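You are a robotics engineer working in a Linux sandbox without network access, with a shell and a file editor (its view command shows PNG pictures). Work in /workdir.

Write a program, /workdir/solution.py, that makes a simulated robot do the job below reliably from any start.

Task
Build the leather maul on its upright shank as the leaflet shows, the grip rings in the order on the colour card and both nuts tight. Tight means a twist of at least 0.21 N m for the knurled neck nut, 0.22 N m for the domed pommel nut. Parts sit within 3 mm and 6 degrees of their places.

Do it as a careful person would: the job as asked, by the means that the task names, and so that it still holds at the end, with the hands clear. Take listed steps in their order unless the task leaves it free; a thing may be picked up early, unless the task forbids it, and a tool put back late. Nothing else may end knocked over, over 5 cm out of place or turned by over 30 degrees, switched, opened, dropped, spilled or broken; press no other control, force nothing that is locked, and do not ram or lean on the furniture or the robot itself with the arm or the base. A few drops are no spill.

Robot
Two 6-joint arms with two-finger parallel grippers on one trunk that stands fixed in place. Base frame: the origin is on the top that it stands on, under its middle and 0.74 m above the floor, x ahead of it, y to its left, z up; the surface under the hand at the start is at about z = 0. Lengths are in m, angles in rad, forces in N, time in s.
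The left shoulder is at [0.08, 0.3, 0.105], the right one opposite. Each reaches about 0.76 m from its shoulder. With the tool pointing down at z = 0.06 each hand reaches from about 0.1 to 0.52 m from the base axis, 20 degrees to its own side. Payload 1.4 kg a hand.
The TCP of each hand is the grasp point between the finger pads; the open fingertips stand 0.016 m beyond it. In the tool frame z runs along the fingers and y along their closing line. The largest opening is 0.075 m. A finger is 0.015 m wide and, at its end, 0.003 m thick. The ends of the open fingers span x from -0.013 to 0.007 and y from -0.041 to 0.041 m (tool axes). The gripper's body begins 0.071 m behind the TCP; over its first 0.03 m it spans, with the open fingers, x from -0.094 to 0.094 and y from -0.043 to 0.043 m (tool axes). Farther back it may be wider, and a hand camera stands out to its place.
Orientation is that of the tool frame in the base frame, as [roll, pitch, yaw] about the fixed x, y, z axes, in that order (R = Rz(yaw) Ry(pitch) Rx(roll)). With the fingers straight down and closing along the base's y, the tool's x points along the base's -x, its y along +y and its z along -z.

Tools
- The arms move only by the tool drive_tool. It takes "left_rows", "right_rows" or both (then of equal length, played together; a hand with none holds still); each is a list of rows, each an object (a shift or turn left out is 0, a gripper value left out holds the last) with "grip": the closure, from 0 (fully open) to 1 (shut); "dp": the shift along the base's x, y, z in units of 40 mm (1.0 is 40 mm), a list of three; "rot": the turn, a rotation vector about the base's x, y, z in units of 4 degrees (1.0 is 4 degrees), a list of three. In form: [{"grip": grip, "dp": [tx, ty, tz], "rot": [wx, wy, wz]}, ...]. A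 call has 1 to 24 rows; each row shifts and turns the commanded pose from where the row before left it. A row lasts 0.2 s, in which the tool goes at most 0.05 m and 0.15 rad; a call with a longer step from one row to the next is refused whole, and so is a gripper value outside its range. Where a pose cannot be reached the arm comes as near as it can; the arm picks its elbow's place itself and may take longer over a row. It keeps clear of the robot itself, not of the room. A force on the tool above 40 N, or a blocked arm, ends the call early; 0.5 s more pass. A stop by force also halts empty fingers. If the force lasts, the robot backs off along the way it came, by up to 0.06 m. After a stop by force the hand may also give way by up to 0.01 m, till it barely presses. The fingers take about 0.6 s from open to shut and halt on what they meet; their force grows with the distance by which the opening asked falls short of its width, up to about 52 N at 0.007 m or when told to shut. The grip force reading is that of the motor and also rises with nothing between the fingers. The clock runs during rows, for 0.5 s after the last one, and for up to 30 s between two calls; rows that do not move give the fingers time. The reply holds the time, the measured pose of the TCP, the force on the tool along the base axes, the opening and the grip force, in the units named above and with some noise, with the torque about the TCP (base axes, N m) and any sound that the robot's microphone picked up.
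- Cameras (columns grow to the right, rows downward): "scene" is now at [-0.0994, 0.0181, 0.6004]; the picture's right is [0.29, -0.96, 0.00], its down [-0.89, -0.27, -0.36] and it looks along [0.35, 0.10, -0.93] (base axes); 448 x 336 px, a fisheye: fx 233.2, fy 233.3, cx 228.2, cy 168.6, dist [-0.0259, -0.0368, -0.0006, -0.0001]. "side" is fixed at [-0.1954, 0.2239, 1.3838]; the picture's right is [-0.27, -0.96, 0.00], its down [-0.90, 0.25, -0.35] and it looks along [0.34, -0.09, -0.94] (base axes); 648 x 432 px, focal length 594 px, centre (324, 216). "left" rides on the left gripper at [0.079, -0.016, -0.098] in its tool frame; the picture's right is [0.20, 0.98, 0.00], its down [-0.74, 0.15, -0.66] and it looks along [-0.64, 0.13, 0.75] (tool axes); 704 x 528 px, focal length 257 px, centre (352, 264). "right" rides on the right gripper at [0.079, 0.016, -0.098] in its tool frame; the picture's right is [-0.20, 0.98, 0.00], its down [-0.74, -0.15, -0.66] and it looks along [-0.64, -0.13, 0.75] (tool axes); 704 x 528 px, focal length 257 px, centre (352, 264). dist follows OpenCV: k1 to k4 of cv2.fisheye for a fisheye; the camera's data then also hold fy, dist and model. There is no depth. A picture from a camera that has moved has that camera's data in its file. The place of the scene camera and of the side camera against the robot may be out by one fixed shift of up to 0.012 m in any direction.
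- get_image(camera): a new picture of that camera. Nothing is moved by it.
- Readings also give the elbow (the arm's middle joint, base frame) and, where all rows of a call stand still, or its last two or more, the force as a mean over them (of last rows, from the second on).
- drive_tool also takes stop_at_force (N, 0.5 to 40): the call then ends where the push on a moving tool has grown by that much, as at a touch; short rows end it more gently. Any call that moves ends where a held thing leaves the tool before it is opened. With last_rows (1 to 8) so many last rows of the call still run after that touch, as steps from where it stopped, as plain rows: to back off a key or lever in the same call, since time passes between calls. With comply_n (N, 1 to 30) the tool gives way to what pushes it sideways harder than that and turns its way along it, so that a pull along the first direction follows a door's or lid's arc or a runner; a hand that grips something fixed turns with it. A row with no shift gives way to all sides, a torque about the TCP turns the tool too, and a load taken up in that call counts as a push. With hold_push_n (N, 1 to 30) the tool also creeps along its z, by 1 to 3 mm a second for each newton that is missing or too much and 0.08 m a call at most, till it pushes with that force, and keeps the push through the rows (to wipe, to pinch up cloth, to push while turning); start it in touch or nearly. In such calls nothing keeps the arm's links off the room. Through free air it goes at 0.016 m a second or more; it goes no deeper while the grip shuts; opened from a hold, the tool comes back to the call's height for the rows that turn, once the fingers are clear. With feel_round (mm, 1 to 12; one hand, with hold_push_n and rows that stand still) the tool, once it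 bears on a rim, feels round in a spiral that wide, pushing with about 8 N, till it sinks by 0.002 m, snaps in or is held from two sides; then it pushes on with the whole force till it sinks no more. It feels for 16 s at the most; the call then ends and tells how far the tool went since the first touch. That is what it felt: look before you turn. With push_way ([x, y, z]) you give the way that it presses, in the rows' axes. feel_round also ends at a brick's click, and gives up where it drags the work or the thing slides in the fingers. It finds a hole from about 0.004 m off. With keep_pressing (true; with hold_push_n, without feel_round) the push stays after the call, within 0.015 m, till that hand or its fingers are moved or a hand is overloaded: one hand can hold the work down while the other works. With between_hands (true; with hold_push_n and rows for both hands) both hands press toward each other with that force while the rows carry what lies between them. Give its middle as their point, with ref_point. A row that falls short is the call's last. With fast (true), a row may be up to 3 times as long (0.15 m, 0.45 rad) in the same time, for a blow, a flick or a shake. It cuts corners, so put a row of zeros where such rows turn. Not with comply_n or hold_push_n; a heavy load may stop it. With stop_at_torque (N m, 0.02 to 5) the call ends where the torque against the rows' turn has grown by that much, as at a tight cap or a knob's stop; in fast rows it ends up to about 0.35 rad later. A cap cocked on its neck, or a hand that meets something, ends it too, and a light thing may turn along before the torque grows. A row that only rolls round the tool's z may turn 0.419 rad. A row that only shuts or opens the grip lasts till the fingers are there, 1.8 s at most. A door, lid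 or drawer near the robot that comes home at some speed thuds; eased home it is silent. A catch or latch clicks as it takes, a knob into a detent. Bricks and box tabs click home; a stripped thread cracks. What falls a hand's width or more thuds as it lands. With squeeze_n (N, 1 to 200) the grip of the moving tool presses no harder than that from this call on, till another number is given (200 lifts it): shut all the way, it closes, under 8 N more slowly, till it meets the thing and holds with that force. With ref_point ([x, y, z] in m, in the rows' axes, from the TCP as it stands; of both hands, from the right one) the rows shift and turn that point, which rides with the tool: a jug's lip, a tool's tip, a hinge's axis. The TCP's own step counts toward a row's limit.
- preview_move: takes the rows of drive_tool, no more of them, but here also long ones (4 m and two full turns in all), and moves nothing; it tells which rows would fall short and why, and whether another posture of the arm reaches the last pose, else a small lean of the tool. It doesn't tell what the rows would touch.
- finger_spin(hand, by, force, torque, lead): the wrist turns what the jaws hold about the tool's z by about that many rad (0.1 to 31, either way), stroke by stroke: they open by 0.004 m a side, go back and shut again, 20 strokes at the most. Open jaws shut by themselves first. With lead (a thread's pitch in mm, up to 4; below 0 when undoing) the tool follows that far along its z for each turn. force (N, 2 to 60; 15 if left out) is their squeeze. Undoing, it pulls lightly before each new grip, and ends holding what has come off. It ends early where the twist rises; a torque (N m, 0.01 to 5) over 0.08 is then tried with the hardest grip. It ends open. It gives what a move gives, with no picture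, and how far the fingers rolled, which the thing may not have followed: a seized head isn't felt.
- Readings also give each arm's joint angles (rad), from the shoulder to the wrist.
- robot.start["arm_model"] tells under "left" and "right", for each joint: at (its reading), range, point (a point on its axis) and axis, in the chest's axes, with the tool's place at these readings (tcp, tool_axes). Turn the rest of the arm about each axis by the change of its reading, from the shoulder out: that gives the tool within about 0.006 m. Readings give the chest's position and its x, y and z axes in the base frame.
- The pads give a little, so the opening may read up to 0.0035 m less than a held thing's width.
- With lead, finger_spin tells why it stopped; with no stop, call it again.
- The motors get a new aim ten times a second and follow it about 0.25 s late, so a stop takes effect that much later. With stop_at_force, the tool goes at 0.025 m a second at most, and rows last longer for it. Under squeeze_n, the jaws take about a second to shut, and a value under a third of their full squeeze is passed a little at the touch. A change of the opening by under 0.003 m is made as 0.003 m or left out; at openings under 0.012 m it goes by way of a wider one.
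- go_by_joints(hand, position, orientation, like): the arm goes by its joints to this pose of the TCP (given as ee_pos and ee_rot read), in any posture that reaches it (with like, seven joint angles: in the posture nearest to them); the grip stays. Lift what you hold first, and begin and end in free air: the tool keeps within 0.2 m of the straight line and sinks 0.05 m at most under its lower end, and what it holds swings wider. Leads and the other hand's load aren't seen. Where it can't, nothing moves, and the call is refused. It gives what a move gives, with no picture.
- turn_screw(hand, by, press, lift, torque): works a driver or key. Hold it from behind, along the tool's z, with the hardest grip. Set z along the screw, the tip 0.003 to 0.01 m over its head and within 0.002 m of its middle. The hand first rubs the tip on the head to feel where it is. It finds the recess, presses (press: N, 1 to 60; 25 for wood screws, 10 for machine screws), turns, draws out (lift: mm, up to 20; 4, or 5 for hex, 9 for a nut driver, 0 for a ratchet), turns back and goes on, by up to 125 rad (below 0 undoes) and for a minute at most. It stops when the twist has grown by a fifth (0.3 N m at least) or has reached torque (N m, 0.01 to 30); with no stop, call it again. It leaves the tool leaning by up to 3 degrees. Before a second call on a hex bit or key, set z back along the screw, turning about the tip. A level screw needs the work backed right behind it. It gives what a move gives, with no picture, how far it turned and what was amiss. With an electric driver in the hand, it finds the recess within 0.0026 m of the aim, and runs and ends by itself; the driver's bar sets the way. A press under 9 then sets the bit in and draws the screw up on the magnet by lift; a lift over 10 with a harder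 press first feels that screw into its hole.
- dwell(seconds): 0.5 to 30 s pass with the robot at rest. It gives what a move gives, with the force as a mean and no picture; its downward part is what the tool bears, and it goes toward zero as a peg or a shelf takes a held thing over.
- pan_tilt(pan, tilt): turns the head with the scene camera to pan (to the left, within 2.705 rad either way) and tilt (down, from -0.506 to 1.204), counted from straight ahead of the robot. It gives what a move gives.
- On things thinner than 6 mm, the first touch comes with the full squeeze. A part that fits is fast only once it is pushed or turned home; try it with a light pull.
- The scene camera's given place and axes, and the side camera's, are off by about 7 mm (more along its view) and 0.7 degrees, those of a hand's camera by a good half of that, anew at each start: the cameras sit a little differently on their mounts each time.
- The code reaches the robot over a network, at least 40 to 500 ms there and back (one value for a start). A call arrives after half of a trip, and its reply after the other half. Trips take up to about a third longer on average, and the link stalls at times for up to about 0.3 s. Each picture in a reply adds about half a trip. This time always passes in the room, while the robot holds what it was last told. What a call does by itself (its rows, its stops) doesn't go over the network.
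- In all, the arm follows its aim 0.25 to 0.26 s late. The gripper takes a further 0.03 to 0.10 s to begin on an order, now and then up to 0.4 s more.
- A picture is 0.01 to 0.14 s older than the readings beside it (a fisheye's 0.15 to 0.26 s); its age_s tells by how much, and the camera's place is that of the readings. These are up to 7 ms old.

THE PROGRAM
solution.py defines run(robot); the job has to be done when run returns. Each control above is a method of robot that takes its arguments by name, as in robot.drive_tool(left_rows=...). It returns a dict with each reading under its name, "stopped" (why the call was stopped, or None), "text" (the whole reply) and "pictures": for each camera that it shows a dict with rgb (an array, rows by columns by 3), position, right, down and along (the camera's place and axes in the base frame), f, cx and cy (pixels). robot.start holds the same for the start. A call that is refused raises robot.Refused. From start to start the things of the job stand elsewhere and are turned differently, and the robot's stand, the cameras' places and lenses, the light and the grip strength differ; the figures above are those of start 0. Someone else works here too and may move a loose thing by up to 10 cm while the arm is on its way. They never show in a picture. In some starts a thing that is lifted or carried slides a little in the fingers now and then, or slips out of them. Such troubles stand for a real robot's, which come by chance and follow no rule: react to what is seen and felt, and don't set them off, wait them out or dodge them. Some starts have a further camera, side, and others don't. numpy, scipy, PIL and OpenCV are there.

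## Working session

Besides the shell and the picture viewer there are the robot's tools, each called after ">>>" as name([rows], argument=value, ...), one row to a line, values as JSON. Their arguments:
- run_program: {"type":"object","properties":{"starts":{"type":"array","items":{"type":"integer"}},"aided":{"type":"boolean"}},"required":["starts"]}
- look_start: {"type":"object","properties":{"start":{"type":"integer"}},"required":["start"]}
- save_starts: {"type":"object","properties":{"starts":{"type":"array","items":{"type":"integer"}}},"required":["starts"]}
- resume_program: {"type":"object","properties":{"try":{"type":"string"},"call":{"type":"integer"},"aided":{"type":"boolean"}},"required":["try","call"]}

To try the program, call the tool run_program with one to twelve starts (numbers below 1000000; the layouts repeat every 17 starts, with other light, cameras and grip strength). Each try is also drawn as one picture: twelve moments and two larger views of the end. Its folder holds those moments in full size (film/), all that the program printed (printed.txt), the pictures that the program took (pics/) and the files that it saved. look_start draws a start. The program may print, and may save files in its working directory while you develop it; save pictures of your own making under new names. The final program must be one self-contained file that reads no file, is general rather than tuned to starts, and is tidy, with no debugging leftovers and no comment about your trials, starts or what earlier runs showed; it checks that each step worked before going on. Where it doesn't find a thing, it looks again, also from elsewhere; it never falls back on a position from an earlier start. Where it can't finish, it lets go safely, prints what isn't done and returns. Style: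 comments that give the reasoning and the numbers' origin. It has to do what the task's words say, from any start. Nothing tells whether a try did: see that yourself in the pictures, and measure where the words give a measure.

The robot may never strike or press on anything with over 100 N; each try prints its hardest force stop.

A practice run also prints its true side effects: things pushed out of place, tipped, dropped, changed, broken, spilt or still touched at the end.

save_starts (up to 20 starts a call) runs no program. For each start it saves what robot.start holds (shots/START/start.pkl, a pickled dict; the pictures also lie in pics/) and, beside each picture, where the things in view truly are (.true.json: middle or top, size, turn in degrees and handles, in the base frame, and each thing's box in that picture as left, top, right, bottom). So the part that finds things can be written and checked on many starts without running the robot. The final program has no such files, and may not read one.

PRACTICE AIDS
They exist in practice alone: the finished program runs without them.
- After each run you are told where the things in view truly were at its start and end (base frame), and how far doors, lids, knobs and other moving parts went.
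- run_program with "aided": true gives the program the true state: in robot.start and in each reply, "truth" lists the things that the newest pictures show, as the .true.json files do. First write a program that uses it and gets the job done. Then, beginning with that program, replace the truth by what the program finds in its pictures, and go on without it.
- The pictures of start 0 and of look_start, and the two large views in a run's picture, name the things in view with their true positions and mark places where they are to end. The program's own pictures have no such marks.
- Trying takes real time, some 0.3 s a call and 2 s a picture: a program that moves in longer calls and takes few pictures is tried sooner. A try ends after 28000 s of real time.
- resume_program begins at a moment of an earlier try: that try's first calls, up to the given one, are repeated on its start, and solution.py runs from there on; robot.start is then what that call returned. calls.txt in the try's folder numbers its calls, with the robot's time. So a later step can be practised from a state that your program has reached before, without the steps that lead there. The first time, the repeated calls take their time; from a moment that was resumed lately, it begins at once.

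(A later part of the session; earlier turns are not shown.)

```bash
cd /workdir/src; ls; wc -l p*.py p0_head.txt; cat p7_job.py
```

```text
__pycache__
build.py
calls.py
chk.py
chk1.py
ck.py
collect.py
crops.py
data.py
dev_note.py
drops.py
dry.py
dumps.py
e1.py
e2.py
fcases.py
fix1.py
fix10.py
fix11.py
fix12.py
fix13.py
fix14.py
fix15.py
fix2.py
fix3.py
fix4.py
fix5.py
fix6.py
fix7.py
fix8.py
fix9.py
g4.py
g5.py
g6.py
guard.py
guard2.py
guard3.py
inject
moved.py
p0_head.txt
p1_arm.py
p2_room.py
p3_see.py
p4_map.py
p5_move.py
p6_look.py
p7_job.py
replay.py
resume.py
sub.py
t1.py
t10.py
t11.py
t12.py
t13.py
t14.py
t15.py
t16.py
t17.py
t18.py
t19.py
t2.py
t20.py
t21.py
t22.py
t23.py
t24.py
t25.py
t26.py
t27.py
t27b.py
t28.py
t29.py
t3.py
t30.py
t31.py
t32.py
t33.py
t34.py
t35.py
t36.py
t37.py
t38.py
t39.py
t4.py
t40.py
t41.py
t42.py
t43.py
t44.py
t45.py
t46.py
t47.py
t48.py
t49.py
t5.py
t50.py
t51.py
t52.py
t53.py
t54.py
t55.py
t56.py
t57.py
t58.py
t59.py
t6.py
t60.py
t7.py
t8.py
t9.py
takes.py
tr.py
unused.py
   252 p1_arm.py
   166 p2_room.py
   336 p3_see.py
   343 p4_map.py
   181 p5_move.py
   232 p6_look.py
   783 p7_job.py
    13 p0_head.txt
  2306 total
from p6_look import *  # build


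# ---------------------------------------------------------------------------- the job

FINGERTIPS = np.array([0, 0, 0.015])      # the point between the fingertips, in tool axes
PADS = np.array([0, 0, 0.007])            # the point that takes a nut on the shank
HOVER = 0.010                             # a part is lined up this far over the shank's tip
# The tool cannot stand upright as high as the tip, and from 35 degrees on its camera comes too
# near the table at a flat part. So parts are taken at a slant, and threaded at the same one.
SLANTS = np.array([30, 35, 25, 40]) * DEG
HEAD_SLANTS = np.array([55, 50, 45, 40, 35, 30]) * DEG
ANY_SLANTS = np.array([30, 20, 10, 0, -10, -20, -28, -35]) * DEG
TIPPING_SLANTS = np.array([-35, -25, -15, 30, 40, 50]) * DEG
LIFT = 0.035                              # takes a part or a finger over the tallest flat part
FIRST_TURN = 60 * DEG                     # lets the pommel's thread catch
# For each nut: the twist asked for (N m), its thread's lead, and how far over its final middle
# it is gripped at first and at last. The neck nut is gripped high, as the fingers have to stay
# over the wide washer; the pommel is gripped low, as they would slip off its dome.
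NUTS = {NECK_NUT: (0.21, 0.00175, 0.009, 0.0045), POMMEL: (0.22, 0.00125, 0.005, -0.001)}
RISEN = 0.17                              # a twist (N m) above what the joints' friction gives


class Load:
    """A part in a hand. `centre` and `axes` are its pose in tool axes, `home` the thing that it
    was on the table, and the yaw and pitch at which it was taken."""

    def __init__(self, shape, centre, axes, home):
        self.shape, self.centre, self.axes, self.home = shape, centre, axes, home
        self.tries = 0                    # at putting it back


def heading(R):
    """The level direction in which a tool with a level closing line leans."""
    return np.cross(R[..., 1], UP)


def yaw_from(R, yaw):
    """The angle from the compass direction `yaw` to the tool's heading."""
    x, y, _ = heading(R) @ turn(2, yaw)
    return np.arctan2(y, x)


def opening(shape):
    return min(2 * shape.radius + 0.016, FULL_GAP)


class Builder(Finder):
    """Takes the parts, threads them on the shank and tightens the nuts."""

    def __init__(self, robot):
        super().__init__(robot, Map(robot.start))
        self.done = 0                     # parts that are on the shank, nuts only once tight
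        self.begin_part()

    def begin_part(self):
        self.faults = 0                   # since it was last seen to how the present part lies
        self.lost_at = None               # where the present part was last known to be
        self.maybe_on = False             # whether it was let go or lost over the shank
        self.caution = 0.001              # space to be kept beside the balls that cover the hand
        self.tried = []                   # arm, place and tool axes of each attempt at the present part
        self.swung = []                   # arm and pitch of each attempt to work it on the shank

    # ---- planning

    def rate(self, arm, xy, path, yaw, pitch, gap, touching):
        """Merit, for each yaw and pitch, of taking the fingertips through `path`, which lists
        distance back from xy, height and added yaw. It is above 0 if the joints have room and
        nothing is touched."""
        R = np.array([aim(yaw + turned, pitch) for _, _, turned in path])
        points = np.array([at_height(xy, z) - back * heading(axes) for (back, z, _), axes in zip(path, R)])
        q, room = arm.solve(points - R @ FINGERTIPS, R)
        free = self.room.clearance(arm, q, gap, touching, alone=True)
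        return np.minimum((room - 0.05) / 0.25, (free - self.caution) / 0.015).min(0).clip(None, 1)

    def dare(self):
        """The balls stand out beyond the hand by some millimetres, which are used if nothing else will do."""
        self.caution = max(self.caution - 0.002, -0.005)

    def novelty(self, arm, xy, yaw, pitch):
        """An attempt that failed counts against those like it, so that the next one differs."""
        R, factor = aim(yaw, pitch), np.ones(np.shape(yaw))
        for other, place, before in self.tried:
            if other is arm and norm(place - xy) < 0.02:
                factor = factor * np.where(norm(rotvec(R @ before.T)) < 0.3, 0.4, 1)
        return factor

    def best_yaws(self, arm, xy, path, pitches, gap, touching, axis=None):
        """For each pitch the best yaw and its merit: as square to the arm as may be, and within
        12 degrees of a level `axis`."""
        aside = np.arange(-84, 85, 7) * DEG
        yaws = np.arctan2(*(xy - arm.foot[:2])[::-1]) + aside
        ways = grid(yaws, pitches).T
        merit = self.rate(arm, xy, path, *ways, gap, touching) * self.novelty(arm, xy, *ways)
        if axis is not None:
            merit *= abs(turn(2, ways[0])[..., 1] @ axis) < np.sin(12 * DEG)
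        merit = merit.reshape(len(yaws), -1) * (1 - 0.15 * abs(aside[:, None]))
        return yaws[merit.argmax(0)], merit.max(0)

    def at_table(self, arm, xy, thing, pitches, axis=None):
        floor = self.room.floor(xy, thing.shape)
        path = [(0, floor + thing.shape.hold + rise, 0) for rise in (0, LIFT / 2, LIFT)]
        return self.best_yaws(arm, xy, path, pitches, opening(thing.shape), thing, axis)

    def at_shank(self, arm, shape, pitches):
        on = TIP + shape.hold
        first = FIRST_TURN / 2 * (shape is POMMEL)
        path = [(0.07, on + HOVER + 0.01, first), (0, on + HOVER + 0.005, first)]
        if shape is POMMEL:
            path += [(0, on + HOVER, -first), (0.05, on, -first)]
        else:
            # Whether the fingers clear the rod is seen to when the part is let down.
            path += [(0.05, max(TIP - 0.09, self.room.built) + shape.hold, 0)]
        return self.best_yaws(arm, self.room.plate.xy, path, pitches, opening(shape), self.room.plate)

    def direct_plan(self, thing, xy):
        """Merit, arm, pitch and the yaws at table and shank for taking a part from xy straight to its place."""
        pitches, plans = HEAD_SLANTS if thing.shape is HEAD else SLANTS, []
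        for arm in self.room.arms:
            there, take = self.at_table(arm, xy, thing, pitches)
            here, thread = self.at_shank(arm, thing.shape, pitches)
            merit = np.minimum(take, thread) * (1 - 0.08 * np.arange(len(pitches)))
            k = merit.argmax()
            plans.append((merit[k], arm, pitches[k], there[k], here[k]))
        return max(plans, key=lambda plan: plan[0])

    def free_spot(self, arm, thing, pitch, better_than):
        """Where this arm can set the part down so that it can then be taken to the shank, and the yaw."""
        # Between the arms' feet and the shank there is sure to be table.
        spots = grid(np.arange(0.14, 0.43, 0.02), np.arange(-0.34, 0.35, 0.02))
        # The hand is 0.11 long from its middle to its camera, and should be free to turn.
        spots = spots[norm(spots - self.room.plate.xy) > 0.125]
        space = self.room.distance(at_height(spots, 0), thing) - thing.shape.radius
        order = np.argsort(norm(spots - thing.xy) - 2 * space.clip(0, 0.05))
        best = better_than, None
        for xy in spots[order][space[order] > 0.025][:150:2]:
            yaw, merit = self.at_table(arm, xy, thing, [pitch])
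            if merit[0] > 0.2:
                best = max(best, (self.direct_plan(thing, xy)[0], (xy, yaw[0])), key=lambda item: item[0])
            if best[0] > 0.5:
                break
        return best[1]

    def relay_plan(self, thing, better_than, axis=None):
        """Arm, yaw and pitch for taking a part that cannot go straight to the shank, and the place,
        yaw and pitch for setting it down where it can; or None. If the head lies along a level
        `axis`, the hand tips it by 65 degrees or more: leaning by under 40, it falls on its base."""
        pitches, plans = ANY_SLANTS if axis is None else TIPPING_SLANTS, []
        for arm in self.room.arms:
            yaws, merits = self.at_table(arm, thing.xy, thing, pitches, axis)
            merits *= 1 if axis is None else abs(pitches - pitches.mean())
            plans += [(merit, arm, yaw, pitch) for merit, yaw, pitch in zip(merits, yaws, pitches) if merit > 0]
        for _, arm, yaw, pitch in sorted(plans, key=lambda plan: -plan[0])[:6]:
            later = pitch if axis is None else pitches[-1 if pitch < 0 else 0]
            spot = self.free_spot(arm, thing, later, better_than)
            if spot:
                return arm, (yaw, pitch), (*spot, later)
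        return None

    def swing_plan(self, shape, height):
        """Arm, pitch and the first and last yaw of the longest free clockwise swing round the
        shank, 110 degrees at most. The flatter the hand, the better its wrist lies for the twist."""
        xy, plans = self.room.plate.xy, []
        path = [(0, height - 0.005, 0), (0, height + 0.005, 0), (0.02, height - 0.005, 0)]
        for pitch in np.array([55, 50, 45, 40]) * DEG:
            for arm in self.room.arms:
                yaws = np.arctan2(*(xy - arm.foot[:2])[::-1]) + np.arange(90, -91, -5) * DEG
                merit = self.rate(arm, xy, path, yaws, np.full(len(yaws), pitch), opening(shape), self.room.plate)
                spans = [(k, k + steps) for steps in range(6, 23) for k in range(len(yaws) - steps)]
                spans = [(a, b) for a, b in spans if merit[a:b + 1].min() > 0.3]
                if spans:
                    a, b = max(spans, key=lambda span: span[1] - span[0] - 0.01 * abs(sum(span) + 1 - len(yaws)))
                    # Stretched far out, an arm strays from its path and drags the shank along.
                    worth = (b - a) * 0.6 ** self.swung.count((arm, pitch)) - 40 * norm(xy - arm.foot[:2])
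                    plans.append((worth, arm, pitch, yaws[[a, b]]))
        if not plans:
            raise Trouble(f"no hand can swing round the {shape.name}")
        return max(plans, key=lambda plan: plan[0])[1:]

    # ---- taking and setting down

    def holds(self, arm):
        """The pads give up to 3.5 mm; a part taken off its middle leaves a narrower gap."""
        return bool(arm.load) and -0.004 < arm.gap - 2 * arm.load.shape.radius < 0.002

    def forget(self, thing):
        self.room.things, self.lost_at = [t for t in self.room.things if t is not thing], thing.xy

    def reach_over(self, arm, thing, xy, R):
        """Bring the open hand 0.06 over the part, or in a tight spot just over it."""
        heights = self.room.floor(xy, thing.shape) + thing.shape.hold + np.array([0.06, LIFT, 0])
        q, room = arm.solve(at_height([xy] * 3, heights) - R @ FINGERTIPS, np.array([R] * 3))
        self.make_way(self.room.other(arm), q)
        tight = room[0] < 0.05 or self.room.clearance(arm, q[0]) < 0.004
        self.go(arm, q[int(tight)], within=0.1)

    def look_again(self, arm, index, thing, yaw, pitch):
        """Where a last look from above shows the part. That sighting shares most of its errors
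        with the posture in which the part is then taken."""
        room, shape = self.room, thing.shape
        # The tall head fits into the picture only from farther off.
        if shape is not HEAD:
            self.reach_over(arm, thing, thing.xy, aim(yaw, pitch))
        if not (shape is not HEAD and thing in room.add_look(self.view(arm)) or self.inspect(arm, thing)):
            self.forget(thing)
            raise Trouble(f"the {shape.name} is no longer where it was")
        if thing not in room.choices(index):
            raise Trouble(f"from close by that is not the {shape.name} wanted")
        if self.rate(arm, thing.xy, [(0, shape.hold, 0)], yaw, pitch, opening(shape), thing) < -0.2:
            raise Trouble(f"something has come in the way beside the {shape.name}")
        return thing.sightings[-1].xy

    def take(self, arm, thing, yaw, pitch, index=None):
        """Grip the part and lift it a little; with its `index`, after making sure of it."""
        shape, R = thing.shape, aim(yaw, pitch)
        self.tried.append((arm, thing.xy, R))
        self.make_way(self.room.other(arm), arm.solve(at_height(thing.xy, shape.hold + LIFT), R)[0][None])
        self.grip(arm, opening(shape))
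        xy = thing.xy if index is None else self.look_again(arm, index, thing, yaw, pitch)
        floor = self.room.floor(xy, shape)
        centre, down = at_height(xy, floor + shape.middle), at_height(xy, floor + shape.hold) - R @ FINGERTIPS
        self.reach_over(arm, thing, xy, R)
        self.slide(arm, down + 0.025 * UP, R)
        self.settle(arm, down + 0.025 * UP, R, 0.002, 2)
        self.slide(arm, down, R, step=0.008)
        # The fingertips are to touch the table; pressed on harder, they would jam as they shut.
        for _ in range(3):
            if arm.force[2] < 4:
                self.settle(arm, down, R, 0.001, 1)
        note('take', shape.name, arm.hand, round(yaw / DEG), round(pitch / DEG), 'off', (arm.tool()[0] - down) * 1e3, 'map', (thing.xy - centre[:2]) * 1e3)  # dev
        # On the table they can read 5 mm high; on top of a part they stay 8 mm higher or more.
        if arm.tool()[0][2] > down[2] + 0.0065:
            raise Trouble(f"the fingers do not get down beside the {shape.name}")
        self.forget(thing)
        self.grip(arm, 0, squeeze=45 if shape in (HEAD, LYING_HEAD) else 30)
        p, R = arm.tool()
        arm.load = Load(shape, (centre - p) @ R * [1, 0, 1], R.T, (thing, yaw, pitch))
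        if not self.holds(arm):
            arm.load = None
            raise Trouble(f"the fingers did not close on the {shape.name}")
        self.slide(arm, p + (LIFT + 0.005) * UP, R)
        note('gap', arm.gap * 1e3)  # dev
        if not self.holds(arm):
            raise Trouble(f"the {shape.name} did not stay in the fingers")

    def set_down(self, arm, xy, yaw, pitch):
< truncated lines 371-614 >
...ad.centre, arm.load.centre, (yaw, yaw - FIRST_TURN), pitch)
        p, R = arm.tool()
        self.slide(arm, p + 0.016 * UP, R, step=0.004)
        lifted = arm.tool()[0][2] - p[2]
        note('pulled', lifted * 1e3, arm.force)  # dev
        if lifted < 0.004:
            self.slide(arm, arm.tool()[0] - 0.012 * UP, R)
        return lifted < 0.004

    def let_down(self, arm, touch, yaw, pitch):
        """Take the part as far down as the gripper's body allows; it slides the rest by itself."""
        # The body begins 0.086 behind the fingertips; from 53 degrees on it passes behind the rod.
        depth = TIP - self.room.built - 0.002
        if pitch < 53 * DEG:
            depth = min(depth, 0.07 / np.cos(pitch) - 0.005 + arm.load.shape.hold)
        self.lower(arm, touch - depth * UP, aim(yaw, pitch))
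        note('let down', (touch[2] - arm.tool()[0][2]) * 1e3, depth * 1e3, arm.force)  # dev

    def lower(self, arm, goal, R):
        """Take a part down the rod until the TCP is at `goal`. It can catch on the rod's steps, and
        pressing on would tip the shank. So the hand eases off and tries a little to one side: first
        backward, since a pressed hand gives way forward."""
        for along, across in np.array([(0, 0), (-2, 0), (-4, 0), (-2, 3), (-2, -3), (2, 0)]) / 1000:
            short = 0
            # Friction alone leaves the hand up to 6.5 mm short.
            while short < 0.007:
                if arm.tool()[0][2] < goal[2] + 0.004:
                    return
                z = max(arm.tool()[0][2] - 0.012, goal[2])
                self.slide(arm, at_height(goal + along * heading(R) + across * R[:, 1], z), R, step=0.006)
                p, axes = arm.tool()
                short = p[2] - z
            note('caught', (p - goal) * 1e3, short * 1e3, arm.force)  # dev
            self.room.jostled = True
            self.slide(arm, p + (short + 0.002) * UP, axes)
            if z == goal[2]:
                return

    def orbit(self, arm, centre, point, yaws, pitch):
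        """Swing the hand round the upright through `centre`, where it keeps its own `point`.
        Returns why it was cut short, or None."""
        yaws = np.linspace(*yaws, int(abs(yaws[1] - yaws[0]) / 0.13) + 2)[1:]
        R = aim(yaws, np.full(len(yaws), pitch))
        return self.follow(arm, arm.solve(centre - R @ point, R)[0])

    def let_go(self, arm):
        """Open and draw back off the rod, as far, level and straight as the arm has room for."""
        self.grip(arm, FULL_GAP)
        arm.load = None
        p, R = arm.tool()
        back, up, turned = grid([0.07, 0.05], [0.005, 0.03, -0.02, 0.06], [0, 0.4, -0.4]).T
        ends, axes = p - back[:, None] * heading(R) + up[:, None] * UP, turn(2, turned) @ R
        q, room = arm.solve(ends, axes)
        k = np.minimum(room / 10, self.room.clearance(arm, q)).clip(None, 0.005).argmax()
        note('let go', k)  # dev
        self.slide(arm, ends[k], axes[k])

    def mount(self, index):
        """Get one part from the table onto the shank. Returns the arm that did it, or None if the
        part has only been brought within reach."""
        shape = ORDER[index]
        stray = self.find(index, self.lost_at)
        # On edge a part can pass for a flat one from one side, and then fails from another.
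        if self.faults > 1 or self.room.missing(index):
            self.faults = 0
            for near, reach in (stray, 0.04), (self.lost_at, 0.12), (self.room.plate.xy, 0.09):
                wanted = near is self.lost_at or self.room.missing(index)
                if wanted and near is not None and self.put_right(index, near, reach):
                    return None
        things = self.room.choices(index)
        if not things:
            # What shows but fits no pose may be this part under another. Or else it is on the shank already.
            if stray is not None:
                self.push(Thing(stray, shape, 0.04), at_height(stray, shape.middle), UP)
            self.maybe_on = True
            raise Trouble(f"the {shape.name} is nowhere to be seen")
        thing = max(things, key=lambda thing: self.direct_plan(thing, thing.xy)[0])
        merit, arm, pitch, there, here = self.direct_plan(thing, thing.xy)
        note('plan', index, shape.name, thing.xy, merit, arm.hand)  # dev
        if merit < 0.15 and self.relay(thing, max(2 * merit, 0.1), index):
            return None
        if merit <= 0:
            self.push(thing, at_height(thing.xy, shape.middle), UP)
            self.dare()
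            return None
        self.take(arm, thing, there, pitch, index)
        touch = self.thread(arm, here, pitch)
        self.maybe_on = True
        if shape is not POMMEL:
            self.let_down(arm, touch, here, pitch)
        self.let_go(arm)
        return arm

    # ---- at the shank

    def close_in(self, shape, centre):
        """Bring open fingers round a part on the shank. Returns arm, pitch and swing."""
        arm, pitch, yaws = self.swing_plan(shape, centre[2])
        note('close in', arm.hand, pitch / DEG, yaws / DEG)  # dev
        R = aim(np.linspace(*yaws, 7), np.full(7, pitch))
        self.swung.append((arm, pitch))
        self.make_way(self.room.other(arm), arm.solve(centre - R @ PADS, R)[0])
        entries, room = arm.solve(centre - R @ PADS - 0.06 * heading(R) + 0.01 * UP, R)
        k = np.minimum(room / 10, self.room.clearance(arm, entries, opening(shape))).argmax()
        self.grip(arm, opening(shape))
        self.go(arm, entries[k])
        self.slide(arm, centre - R[k] @ PADS, R[k])
        return arm, pitch, yaws

    def swing_to(self, arm, centre, point, yaw, pitch):
        """Swing the open hand round the shank to this yaw."""
        R = aim(yaw, pitch)
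        stopped = self.orbit(arm, centre, point, (yaw + yaw_from(arm.tool()[1], yaw), yaw), pitch)
        if stopped:
            raise Trouble(f"the {arm.hand} hand cannot swing round the shank ({stopped})")
        self.settle(arm, centre - R @ point, R, 0.0015, 3)

    def straighten(self):
        """The shank stands loosely in its socket, and a side push of a few newtons can leave it
        leaning by 6 degrees. Fingers that shut round its proper place, from two sides, stand it up."""
        self.room.jostled = False
        centre = at_height(self.room.plate.xy, TIP - 0.03)
        arm, pitch, swing = self.close_in(HEAD, centre)
        for yaw in swing[[0, 1, 0]]:
            self.swing_to(arm, centre, np.zeros(3), yaw, pitch)
            self.grip(arm, 0, squeeze=20)
            note('straighten', arm.gap * 1e3)  # dev
            self.grip(arm, opening(HEAD))
        self.let_go(arm)

    def press_home(self, index, rise):
        """Carry a part that sticks on the rod down to its seat; False if the fingers find only the rod."""
        shape = ORDER[index]
        arm = self.close_in(shape, at_height(self.room.plate.xy, SEATS[index] + min(shape.height, HEAD.hold) + rise))[0]
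        self.grip(arm, 0, squeeze=20)
        p, R = arm.tool()
        found = arm.gap > shape.radius
        note('press home', rise * 1e3, arm.gap * 1e3)  # dev
        if found:
            self.lower(arm, p - (rise + 0.003) * UP, R)
        self.let_go(arm)
        return found

    def stroke(self, arm, shape, centre, yaws, pitch):
        """Swing back with open fingers, shut them, and swing forward through the yaws until the
        twist rises. Returns how far it got and the twist there, or None and the way in which the
        next grip should move: 1 is up, -1 down."""
        self.swing_to(arm, centre, PADS, yaws[0], pitch)
        self.grip(arm, 0, squeeze=200)
        # Too wide a gap is that of the washer under the nut, too narrow a one that of its upper rim or the rod.
        excess = arm.gap - 2 * shape.radius
        result = None, np.sign(excess)
        twists = []  # dev
        for piece in zip(yaws, yaws[1:]) if -0.0022 < excess < 0.006 else []:
            slipped = self.orbit(arm, centre, PADS, piece, pitch)
            result = (None, -1) if slipped else (yaws[0] - piece[1], arm.torque[2])
            twists.append(round(float(arm.torque[2]), 2))  # dev
            if slipped or arm.torque[2] > RISEN:
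                break
        note('stroke', len(yaws) - 1, excess * 1e3, arm.gap * 1e3, twists, arm.force, (arm.tool()[0] + arm.tool()[1] @ PADS - centre) * 1e3, self.robot.log[-1][2].get(arm.hand + '_gripper_force'))  # dev
        true_nut(self, arm, shape)  # dev
        self.grip(arm, opening(shape))
        return result

    def tighten(self, index):
        """Run a nut down in long strokes and tighten it in short ones, with the hardest grip.
        On a tight nut the fingers slip round at about 0.35 N m, which the thread bears; wound up
        much further they ride off it, so the twist is read every 37 degrees or less. No stroke is
        stopped by torque, since the wound-up arm would then spring back and loosen the nut.
        Returns the arm used and whether the nut is tight."""
        shape = ORDER[index]
        wanted, lead, first, last = NUTS[shape]
        seat = at_height(self.room.plate.xy, SEATS[index] + shape.middle)
        arm, pitch, swing = self.close_in(shape, seat + first * UP)
        long, short = np.linspace(*swing, 4), swing.mean() + np.array([13, -13]) * DEG
        # Strokes on the loose nut show the joints' friction, 0.06 N m or so, which is taken off.
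        loose, tight, turns, lifts = [0.06], [], 0, []
        # Either nut is down after six turns.
        while turns < 9 and len(lifts) < 6 and len(tight) < 9 and sum(twist > wanted + 0.04 for twist in tight[1:]) < 2:
            height = max(first - lead * turns, last) + np.clip(sum(lifts), -0.005, 0.01)
            angle, found = self.stroke(arm, shape, seat + height * UP, short if tight else long, pitch)
            if angle is None:
                lifts.append(0.0025 * found)
            elif found < RISEN:
                loose, tight, turns = loose + [found], [], turns + angle / (2 * np.pi)
            else:
                tight.append(found - np.median(loose))
        self.let_go(arm)
        return arm, sum(twist > wanted for twist in tight[1:]) >= 2

    # ---- the whole

    def put_on(self, index):
        """One attempt at a place in the order; whether the part is then there for good."""
        room, shape = self.room, ORDER[index]
        if room.jostled:
            self.straighten()
        arm = None if self.maybe_on else self.mount(index)
        if not self.maybe_on:
            return False
        room.built = SEATS[index + 1]
        checkpoint(self, 'on')  # dev
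        arm, tight = self.tighten(index) if shape in NUTS else (arm, False)
        rise = self.rise(index, arm)
        # On a leaning shank a part may stick, and is looked for in the wrong place.
        if room.jostled or rise is None or rise > SEATED:
            self.straighten()
            rise = self.rise(index, None)
        if tight:
            # Gap and twist tell that a nut is on and tight; the picture adds whether it is down.
            if rise is not None and rise > SEATED:
                print(f"The {shape.name} is tight, but seems to stand {1000 * rise:.0f} mm over its seat.")
            return True
        # A loose nut rests on the start of its thread, up to 0.01 over its seat.
        if rise is not None and rise > SEATED + 0.01 * (shape in NUTS) and self.press_home(index, rise):
            raise Trouble(f"the {shape.name} stuck {1000 * rise:.0f} mm over its seat")
        # The plain head is hard to see, but easy to feel.
        if shape is HEAD and (rise is None or rise > SEATED):
            rise = 0 if self.press_home(index, 0) else None
        if rise is None:
            room.built, self.maybe_on, self.lost_at = SEATS[index], False, room.plate.xy
            raise Trouble(f"the {shape.name} is not on the shank")
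        if shape in NUTS:
            raise Trouble(f"the {shape.name} does not get tight")
        return True

    def recover(self):
        """After a fault: get the hands empty and out of the way, an empty one first. A part that
        is not yet on the rod goes back on the table; if that fails three times, it is let go."""
        for arm in sorted(self.room.arms, key=lambda arm: bool(arm.load)):
            p, R = arm.tool()
            at_shank = bool(self.room.plate) and norm(p[:2] - self.room.plate.xy) < 0.04
            self.room.jostled |= bool(at_shank)
            held = arm.load and not self.maybe_on and (self.holds(arm) if at_shank else arm.gap > 0.005)
            if held and arm.load.tries < 3:
                arm.load.tries += 1
                if at_shank:
                    over = at_height(p, max(p[2], TIP + HOVER + arm.load.shape.middle - (R @ arm.load.centre)[2]))
                    self.settle(arm, over, R, 0.003)
                    self.slide(arm, over - 0.07 * heading(R), R)
                thing, yaw, pitch = arm.load.home
                self.set_down(arm, *self.free_spot(arm, thing, pitch, 0) or (thing.xy, yaw), pitch)
            else:
                if arm.load:
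                    arm.load, self.lost_at, self.maybe_on = None, p[:2], at_shank
                if at_shank:
                    self.let_go(arm)
                # Opened no wider than on its way down, the hand has room to rise again.
                self.grip(arm, arm.opened)
                if p[2] < 0.09:
                    q, room = arm.solve(np.linspace(p, p + 0.06 * UP, 6), R)
                    self.follow(arm, q[:1 + np.cumprod(room[1:] > 0).sum()])
            if not self.park(arm) and self.sidestep(arm):
                self.park(arm)

    def prepare(self):
        self.raise_hands()
        self.find_fixtures()
        self.survey()
        self.read_card()
        if not self.room.missing(0):
            self.room.things = [thing for thing in self.room.things if thing.sightings]
        self.room.adjust()

    def build(self):
        while self.done < len(ORDER):
            for attempt in range(18):
                checkpoint(self, self.done)  # dev
                try:
                    if attempt:
                        self.recover()
                    if self.put_on(self.done):
                        break
                except Trouble as trouble:
                    self.faults += 1
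                    print(f"Trying again: {trouble}.")
            else:
                raise Trouble(f"the {ORDER[self.done].name} could not be put on")
            self.done += 1
            self.begin_part()


def run(robot):
    builder = Builder(robot)
    try:
        builder.prepare()
        builder.build()
    except Trouble as trouble:
        print(f"Stopped: {trouble}. Not done: {', '.join(shape.name for shape in ORDER[builder.done:])}.")
    for _ in range(5):
        try:
            return builder.recover()
        except Trouble as trouble:
            print(f"While clearing the hands: {trouble}.")
```

```bash
cd /workdir/src; sed -n 243,495p p7_job.py
```

```text
        if not self.holds(arm):
            raise Trouble(f"the {shape.name} did not stay in the fingers")

    def set_down(self, arm, xy, yaw, pitch):
        """Stand the part on the table."""
        shape, R = arm.load.shape, aim(yaw, pitch)
        down = at_height(xy, shape.middle) - R @ arm.load.centre
        self.tried.append((arm, xy, R))
        self.make_way(self.room.other(arm), arm.solve(down, R)[0][None])
        self.carry(arm, down + LIFT * UP, yaw, pitch)
        self.slide(arm, down + 0.012 * UP, R)
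        self.settle(arm, down + 0.012 * UP, R, 0.002, 2)
        self.slide(arm, down - 0.002 * UP, R, step=0.004)
        self.grip(arm, opening(shape))
        arm.load, self.lost_at = None, xy
        self.room.add(Thing(xy, shape, 0.04))
        self.slide(arm, down + LIFT * UP, R)

    def relay(self, thing, better_than, index=None, axis=None):
        """Move a part to where it can be taken to the shank from; False if there is no way."""
        plan = self.relay_plan(thing, better_than, axis)
        if plan:
            arm, here, there = plan
            note('relay', thing.xy, there[0], np.array([*here, *there[1:]]) / DEG)  # dev
            self.take(arm, thing, *here, index)
            self.set_down(arm, *there)
        return bool(plan)

    def push_plans(self, thing, centre, axis):
        """Merit, arm, tool axes, the fingertips' first and last place and the part's goal for each way of
        pushing it: a flat part to any side, one on edge along its axis and three quarters of the way up."""
        room, shape, flat = self.room, thing.shape, axis[2] > 0.5
        behind, travel = (shape.radius + 0.014, 2 * shape.radius) if flat else (shape.middle + 0.02, shape.radius + 0.005)
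        # The pommel has to fall on its base.
        for way in COMPASS if flat else [-axis, axis][:1 + bool(shape.bore)]:
            start, end, goal = centre + np.outer([-behind, shape.radius, travel], way)
            for p in start, end:
                bottom = max(room.floor(p, RING), centre[2] - shape.middle)
                p[2] = bottom + RING.hold if flat else centre[2] + shape.radius / 2
            # Rated 6 mm higher, the fingers do not count as touching what they slide on.
            first, last = ([(0, p[2] + rise, 0) for rise in (0.006, LIFT)] for p in (start, end))
            # It should end with space round it, and not stray toward the table's edge.
            cramped = np.clip(1 - (room.distance(at_height(goal, 0), thing) - shape.radius) / 0.025, 0, 2)
            astray = max(norm(goal[:2] - room.plate.xy) - 0.15, 0)
            for arm in room.arms:
                yaws, merits = self.best_yaws(arm, start[:2], first, ANY_SLANTS, 0, None if flat else thing)
                merits = np.minimum(merits, self.rate(arm, end, last, yaws, ANY_SLANTS, 0, thing))
                k = merits.argmax()
                if merits[k] > -0.2:
                    merit = min(merits[k], 0.5) + self.novelty(arm, start[:2], yaws[k], ANY_SLANTS[k])
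                    yield merit - cramped / 2 - 3 * astray, arm, aim(yaws[k], ANY_SLANTS[k]), start, end, goal[:2]

    def push(self, thing, centre, axis):
        """With shut fingers, push a flat part out of a tight spot, or one on edge over."""
        plans = list(self.push_plans(thing, centre, axis))
        if not plans:
            self.dare()
            raise Trouble(f"the {thing.shape.name} is out of reach")
        _, arm, R, start, end, goal = max(plans, key=lambda plan: plan[0])
        note('topple', arm.hand, centre, axis, start, end)  # dev
        self.tried.append((arm, start[:2], R))
        path = np.array([start + LIFT * UP, start, end, end + LIFT * UP]) - R @ FINGERTIPS
        self.grip(arm, 0)
        self.go(arm, arm.solve(path[0], R)[0])
        self.settle(arm, path[0], R, 0.003, 2)
        self.settle(arm, path[1], R, 0.002, 2)
        self.forget(thing)
        self.slide(arm, path[2], R, step=0.006)
        self.slide(arm, path[3], R)
        self.lost_at = goal
        self.room.add(Thing(goal, thing.shape, 0.04))
        self.grip(arm, FULL_GAP)

    def put_right(self, index, near, reach):
        """See whether a part has fallen on edge or onto the plate within `reach` of a place, and if so
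        get it flat onto free table."""
        room = self.room
        views, shape = self.surround(near), (room.missing(index) or [ORDER[index]])[0]
        score, centre, axis = room.fallen(views, shape, near, reach) if views else (0, UP, UP)
        note('fallen', len(views), score, centre, axis)  # dev
        flat, thing = axis[2] > 0.5, Thing(centre[:2], shape, 0.04)
        in_order = centre[2] < shape.middle + 0.002 and any(t and norm(t.xy - thing.xy) < 0.012 for t in room.assign(index))
        if score < 0.22 or in_order:
            return False
        room.things = [t for t in room.things if norm(t.xy - thing.xy) > 0.012]
        room.add(thing)
        if shape is HEAD and not flat:
            thing.shape = LYING_HEAD
        # Where no hand can tip the head, a push may, and at least gives it another place.
        if not (self.relay(thing, 0.1) if flat else shape is HEAD and self.relay(thing, 0, axis=axis)):
            self.push(thing, centre, axis)
        return True

    # ---- threading

    def low_way(self, arm, goal, yaw, pitch, touching):
        """Postures for three legs that take the TCP to `goal` with the part level: low over the
        table, straight up and across; or None. A part that falls far onto an edge can roll off
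        the table, so it is raised only near the goal, and over a bare spot."""
        p, R = arm.tool()
        first, slant = yaw + yaw_from(R, yaw), np.arctan2(R[:, 2] @ heading(R), -R[2, 2])
        spots = np.vstack([p[:2], goal[:2] + grid(*[np.arange(-0.18, 0.181, 0.02)] * 2)])
        space = self.room.distance(at_height(spots, 0)) - arm.load.shape.radius
        order = np.argsort(norm(spots - goal[:2]) + 0.2 * norm(spots - p[:2]) - 2 * space.clip(0, 0.035))
        for spot in spots[order][space[order] > 0.015][:120]:
            for midway in (yaw, (first + yaw) / 2, first):
                corners = np.array([[*p, first, slant], [*spot, p[2] + 0.012, midway, pitch],
                                    [*spot, goal[2] + 0.01, yaw, pitch], [*goal, yaw, pitch]])
                # A row goes 0.025 m or turns 0.1 rad at most.
                counts = (norm(np.diff(corners, axis=0) / [0.025, 0.025, 0.025, 0.1, 0.1]) + 1).astype(int)
                path = np.vstack([np.linspace(a, b, count + 1)[1:] for a, b, count in zip(corners, corners[1:], counts)])
                q, room = arm.solve(path[:, :3], aim(*path[:, 3:].T))
                if room.min() > 0.03:
                    low, high = np.split(q, [counts[:2].sum()])
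                    free = np.r_[self.room.clearance(arm, low, alone=True),
                                 self.room.clearance(arm, high, touching=touching, alone=True)]
                    # Only near either end may the hand have less than 12 mm to spare.
                    needed = 0.004 * np.minimum(np.arange(len(q)), np.arange(len(q), 0, -1)).clip(0, 3)
                    if (free > needed).all():
                        return np.split(q, np.cumsum(counts)[:2])
        return None

    def carry(self, arm, goal, yaw, pitch, shank=None):
        """Bring the TCP to `goal`, which may lie just over the `shank`. The load makes the arm sag,
        so its height is put right before the last stretch, which then passes over the tip."""
        other, R, way = self.room.other(arm), aim(yaw, pitch), (arm, goal, yaw, pitch, shank)
        legs = self.low_way(*way) or self.sidestep(arm) and self.low_way(*way)
        postures = np.vstack(legs or [arm.solve(goal, R)[0]])
        self.make_way(other, postures)
        note('carry', legs and [len(leg) for leg in legs], self.room.clearance(arm, postures, touching=shank).min())  # dev
        if legs and self.room.clearance(arm, postures, touching=shank).min() > -0.002:
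            beside = arm.tool(legs[1][-1])
            for leg in legs[:2]:
                self.pass_through(arm, leg)
        else:
            beside = goal - (0.07 if shank else 0) * heading(R) + 0.008 * UP, R
            self.go(arm, arm.solve(*beside)[0])
        self.settle(arm, *beside, 0.003, 2)
        self.slide(arm, goal, R, step=0.02)

    def post_watcher(self, arm, used):
        """Bring the other hand's camera to where it sees part and rod from the side, unlike the
        `used` postures; False if there is no such place."""
        room, watcher, now = self.room, self.room.other(arm), arm.q
        p, R = arm.tool()
        lowered = arm.solve(p - 0.08 * UP, R)[0]
        points = at_height(room.plate.xy, TIP) + np.array([[0, 0, -0.03], [0, 0, 0.025]])

        def merit(ray):
            square = abs(unit(ray[:, :2]) @ R[:2, 1])
            slope = np.arcsin(-unit(ray)[:, 2])
            return (square > 0.6) * square * np.exp(-((norm(ray) - 0.17) / 0.15) ** 2 - ((slope - 0.25) / 0.5) ** 2)

        def leaves_room(q):
            arm.q = lowered
            free = room.clearance(watcher, q) > 0.02
            arm.q = now
            return free

        return self.look_at(watcher, points, merit, used, 0.09, leaves_room)

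    def misalignment(self, arm, watched):
        """The level shift that brings the part over the rod, and where the rod stands. Each camera
        measures the rod against the part across its own line of sight, so its calibration drops
        out. What no camera shows is taken from the map."""
        room, load = self.room, arm.load
        p, R = arm.tool()
        centre = p + R @ load.centre
        lines, rod_at, part_at = [R[:, 1], heading(R)], np.zeros(2), np.zeros(2)
        for k, viewer in enumerate((arm, room.other(arm))[:1 + watched]):
            view = self.view(viewer)
            rod = view.rod(room.plate.xy, max(room.built + 0.002, TIP - 0.055))
            # The fingers centre the part in their own camera's view.
            part = self.part_seen(arm, view) if k else 0
            note('   rod', viewer.hand, rod and rod * 1e3, 'range', norm(centre - view.p))  # dev
            dump(view, arm, room, rod or 0, part or 0, 0)  # dev
            if not self.faults and (rod is None or abs(rod) > 0.008):
                raise Trouble("the shank does not show upright in its place")
            if rod is not None and part is not None:
                lines[k], rod_at[k], part_at[k] = view.across(centre), rod, part
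        rod_xy, part_xy = (np.linalg.solve(np.array(lines)[:, :2], offsets) for offsets in (rod_at, part_at))
        return at_height(room.plate.xy + rod_xy - centre[:2] - part_xy, 0), room.plate.xy + rod_xy

    def part_seen(self, arm, view):
        """How far across the view the bottom of the held part shows from where it should be; None
        if it does not show. It may have slid in the fingers, or turned about their closing line."""
        load = arm.load
        p, R = arm.tool()
        centre = p + R @ load.centre
        across = view.across(centre)
        finger = min((p + arm.finger(side) @ R.T for side in (1, -1)), key=lambda corners: norm(corners.mean(0) - view.p))
        shifts = grid(np.arange(-0.01, 0.0101, 0.00025), np.arange(-0.01, 0.0101, 0.0005))
        tilts = np.arange(-15, 16, 3) * DEG
        axes = R @ turn(1, tilts) @ load.axes
        scores = np.array([view.seek(centre + load.shape.points @ each.T, shifts @ [across, UP], finger) for each in axes])
        # Of fits that are nearly as good, the one nearest to how the part was taken is likeliest.
        scores -= 0.05 * (norm(shifts) / 0.008) ** 2 + 0.04 * (tilts[:, None] / (12 * DEG)) ** 2
        tilt, k = np.unravel_index(scores.argmax(), scores.shape)
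        note('   part', shifts[k] * 1e3, tilts[tilt] / DEG, scores.max())  # dev
        if scores.max() < 0.4:
            return None
        if abs(tilts[tilt]) > 10 * DEG:
            raise Trouble(f"the {load.shape.name} has turned in the fingers")
        return shifts[k, 0] - load.shape.middle * axes[tilt, :, 2] @ across

    def thread(self, arm, yaw, pitch):
        """Bring the part over the shank, line it up and start it down the rod. Returns where the
        TCP is when the part is level with the tip."""
        room, shape = self.room, arm.load.shape
        self.tried.append((arm, room.plate.xy, aim(yaw, pitch)))
        yaw += FIRST_TURN / 2 * (shape is POMMEL)
        R = aim(yaw, pitch)
        hover = at_height(room.plate.xy, TIP + HOVER + shape.middle) - R @ arm.load.centre
        self.carry(arm, hover, yaw, pitch, room.plate)
        # Pressing 12 mm past a miss takes about 4 N, and leaves the hand within 3 mm of the tip.
        depth, posts = 0.008 if shape is POMMEL else 0.012, []
        for _ in range(3):
            watched = self.post_watcher(arm, posts)
            posts.append(room.other(arm).q)
            for _ in range(3):
                self.settle(arm, hover, R, 0.0015, 3)
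                shift, rod = self.misalignment(arm, watched)
                hover = at_height(arm.tool()[0] + shift, hover[2])
                note('align', shift * 1e3)  # dev
                if norm(shift) < 0.004:
                    break
            touch = hover - HOVER * UP
            self.settle(arm, touch + 0.006 * UP, R, 0.0006, 5)
            note('aimed', (arm.tool()[0] - touch) * 1e3)  # dev
            true_state(self, arm)  # dev
            self.slide(arm, touch - depth * UP, R, step=0.0016)
            sunk = touch[2] - arm.tool()[0][2]
            note('sunk', sunk * 1e3, (arm.tool()[0] - touch) * 1e3, arm.force)  # dev
            if not self.holds(arm):
                raise Trouble(f"the {shape.name} left the fingers")
            if self.catches(arm, yaw, pitch) if shape is POMMEL else sunk > 0.006:
                room.plate.xy = (room.plate.xy + rod) / 2
                return touch
            self.slide(arm, hover, R, step=0.005)
        raise Trouble(f"the {shape.name} does not go on the shank")

    def catches(self, arm, yaw, pitch):
        """The pommel's blind hole takes only 4 mm of the rod, too little to tell from a miss. So
        it gets a first turn while it is pressed on, and then has to withstand a light pull."""
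        self.park(self.room.other(arm))
        p, R = arm.tool()
        checkpoint(self, 'catch')  # dev
        self.orbit(arm, p + R @ arm.load.centre, arm.load.centre, (yaw, yaw - FIRST_TURN), pitch)
        p, R = arm.tool()
        self.slide(arm, p + 0.016 * UP, R, step=0.004)
        lifted = arm.tool()[0][2] - p[2]
        note('pulled', lifted * 1e3, arm.force)  # dev
        if lifted < 0.004:
```

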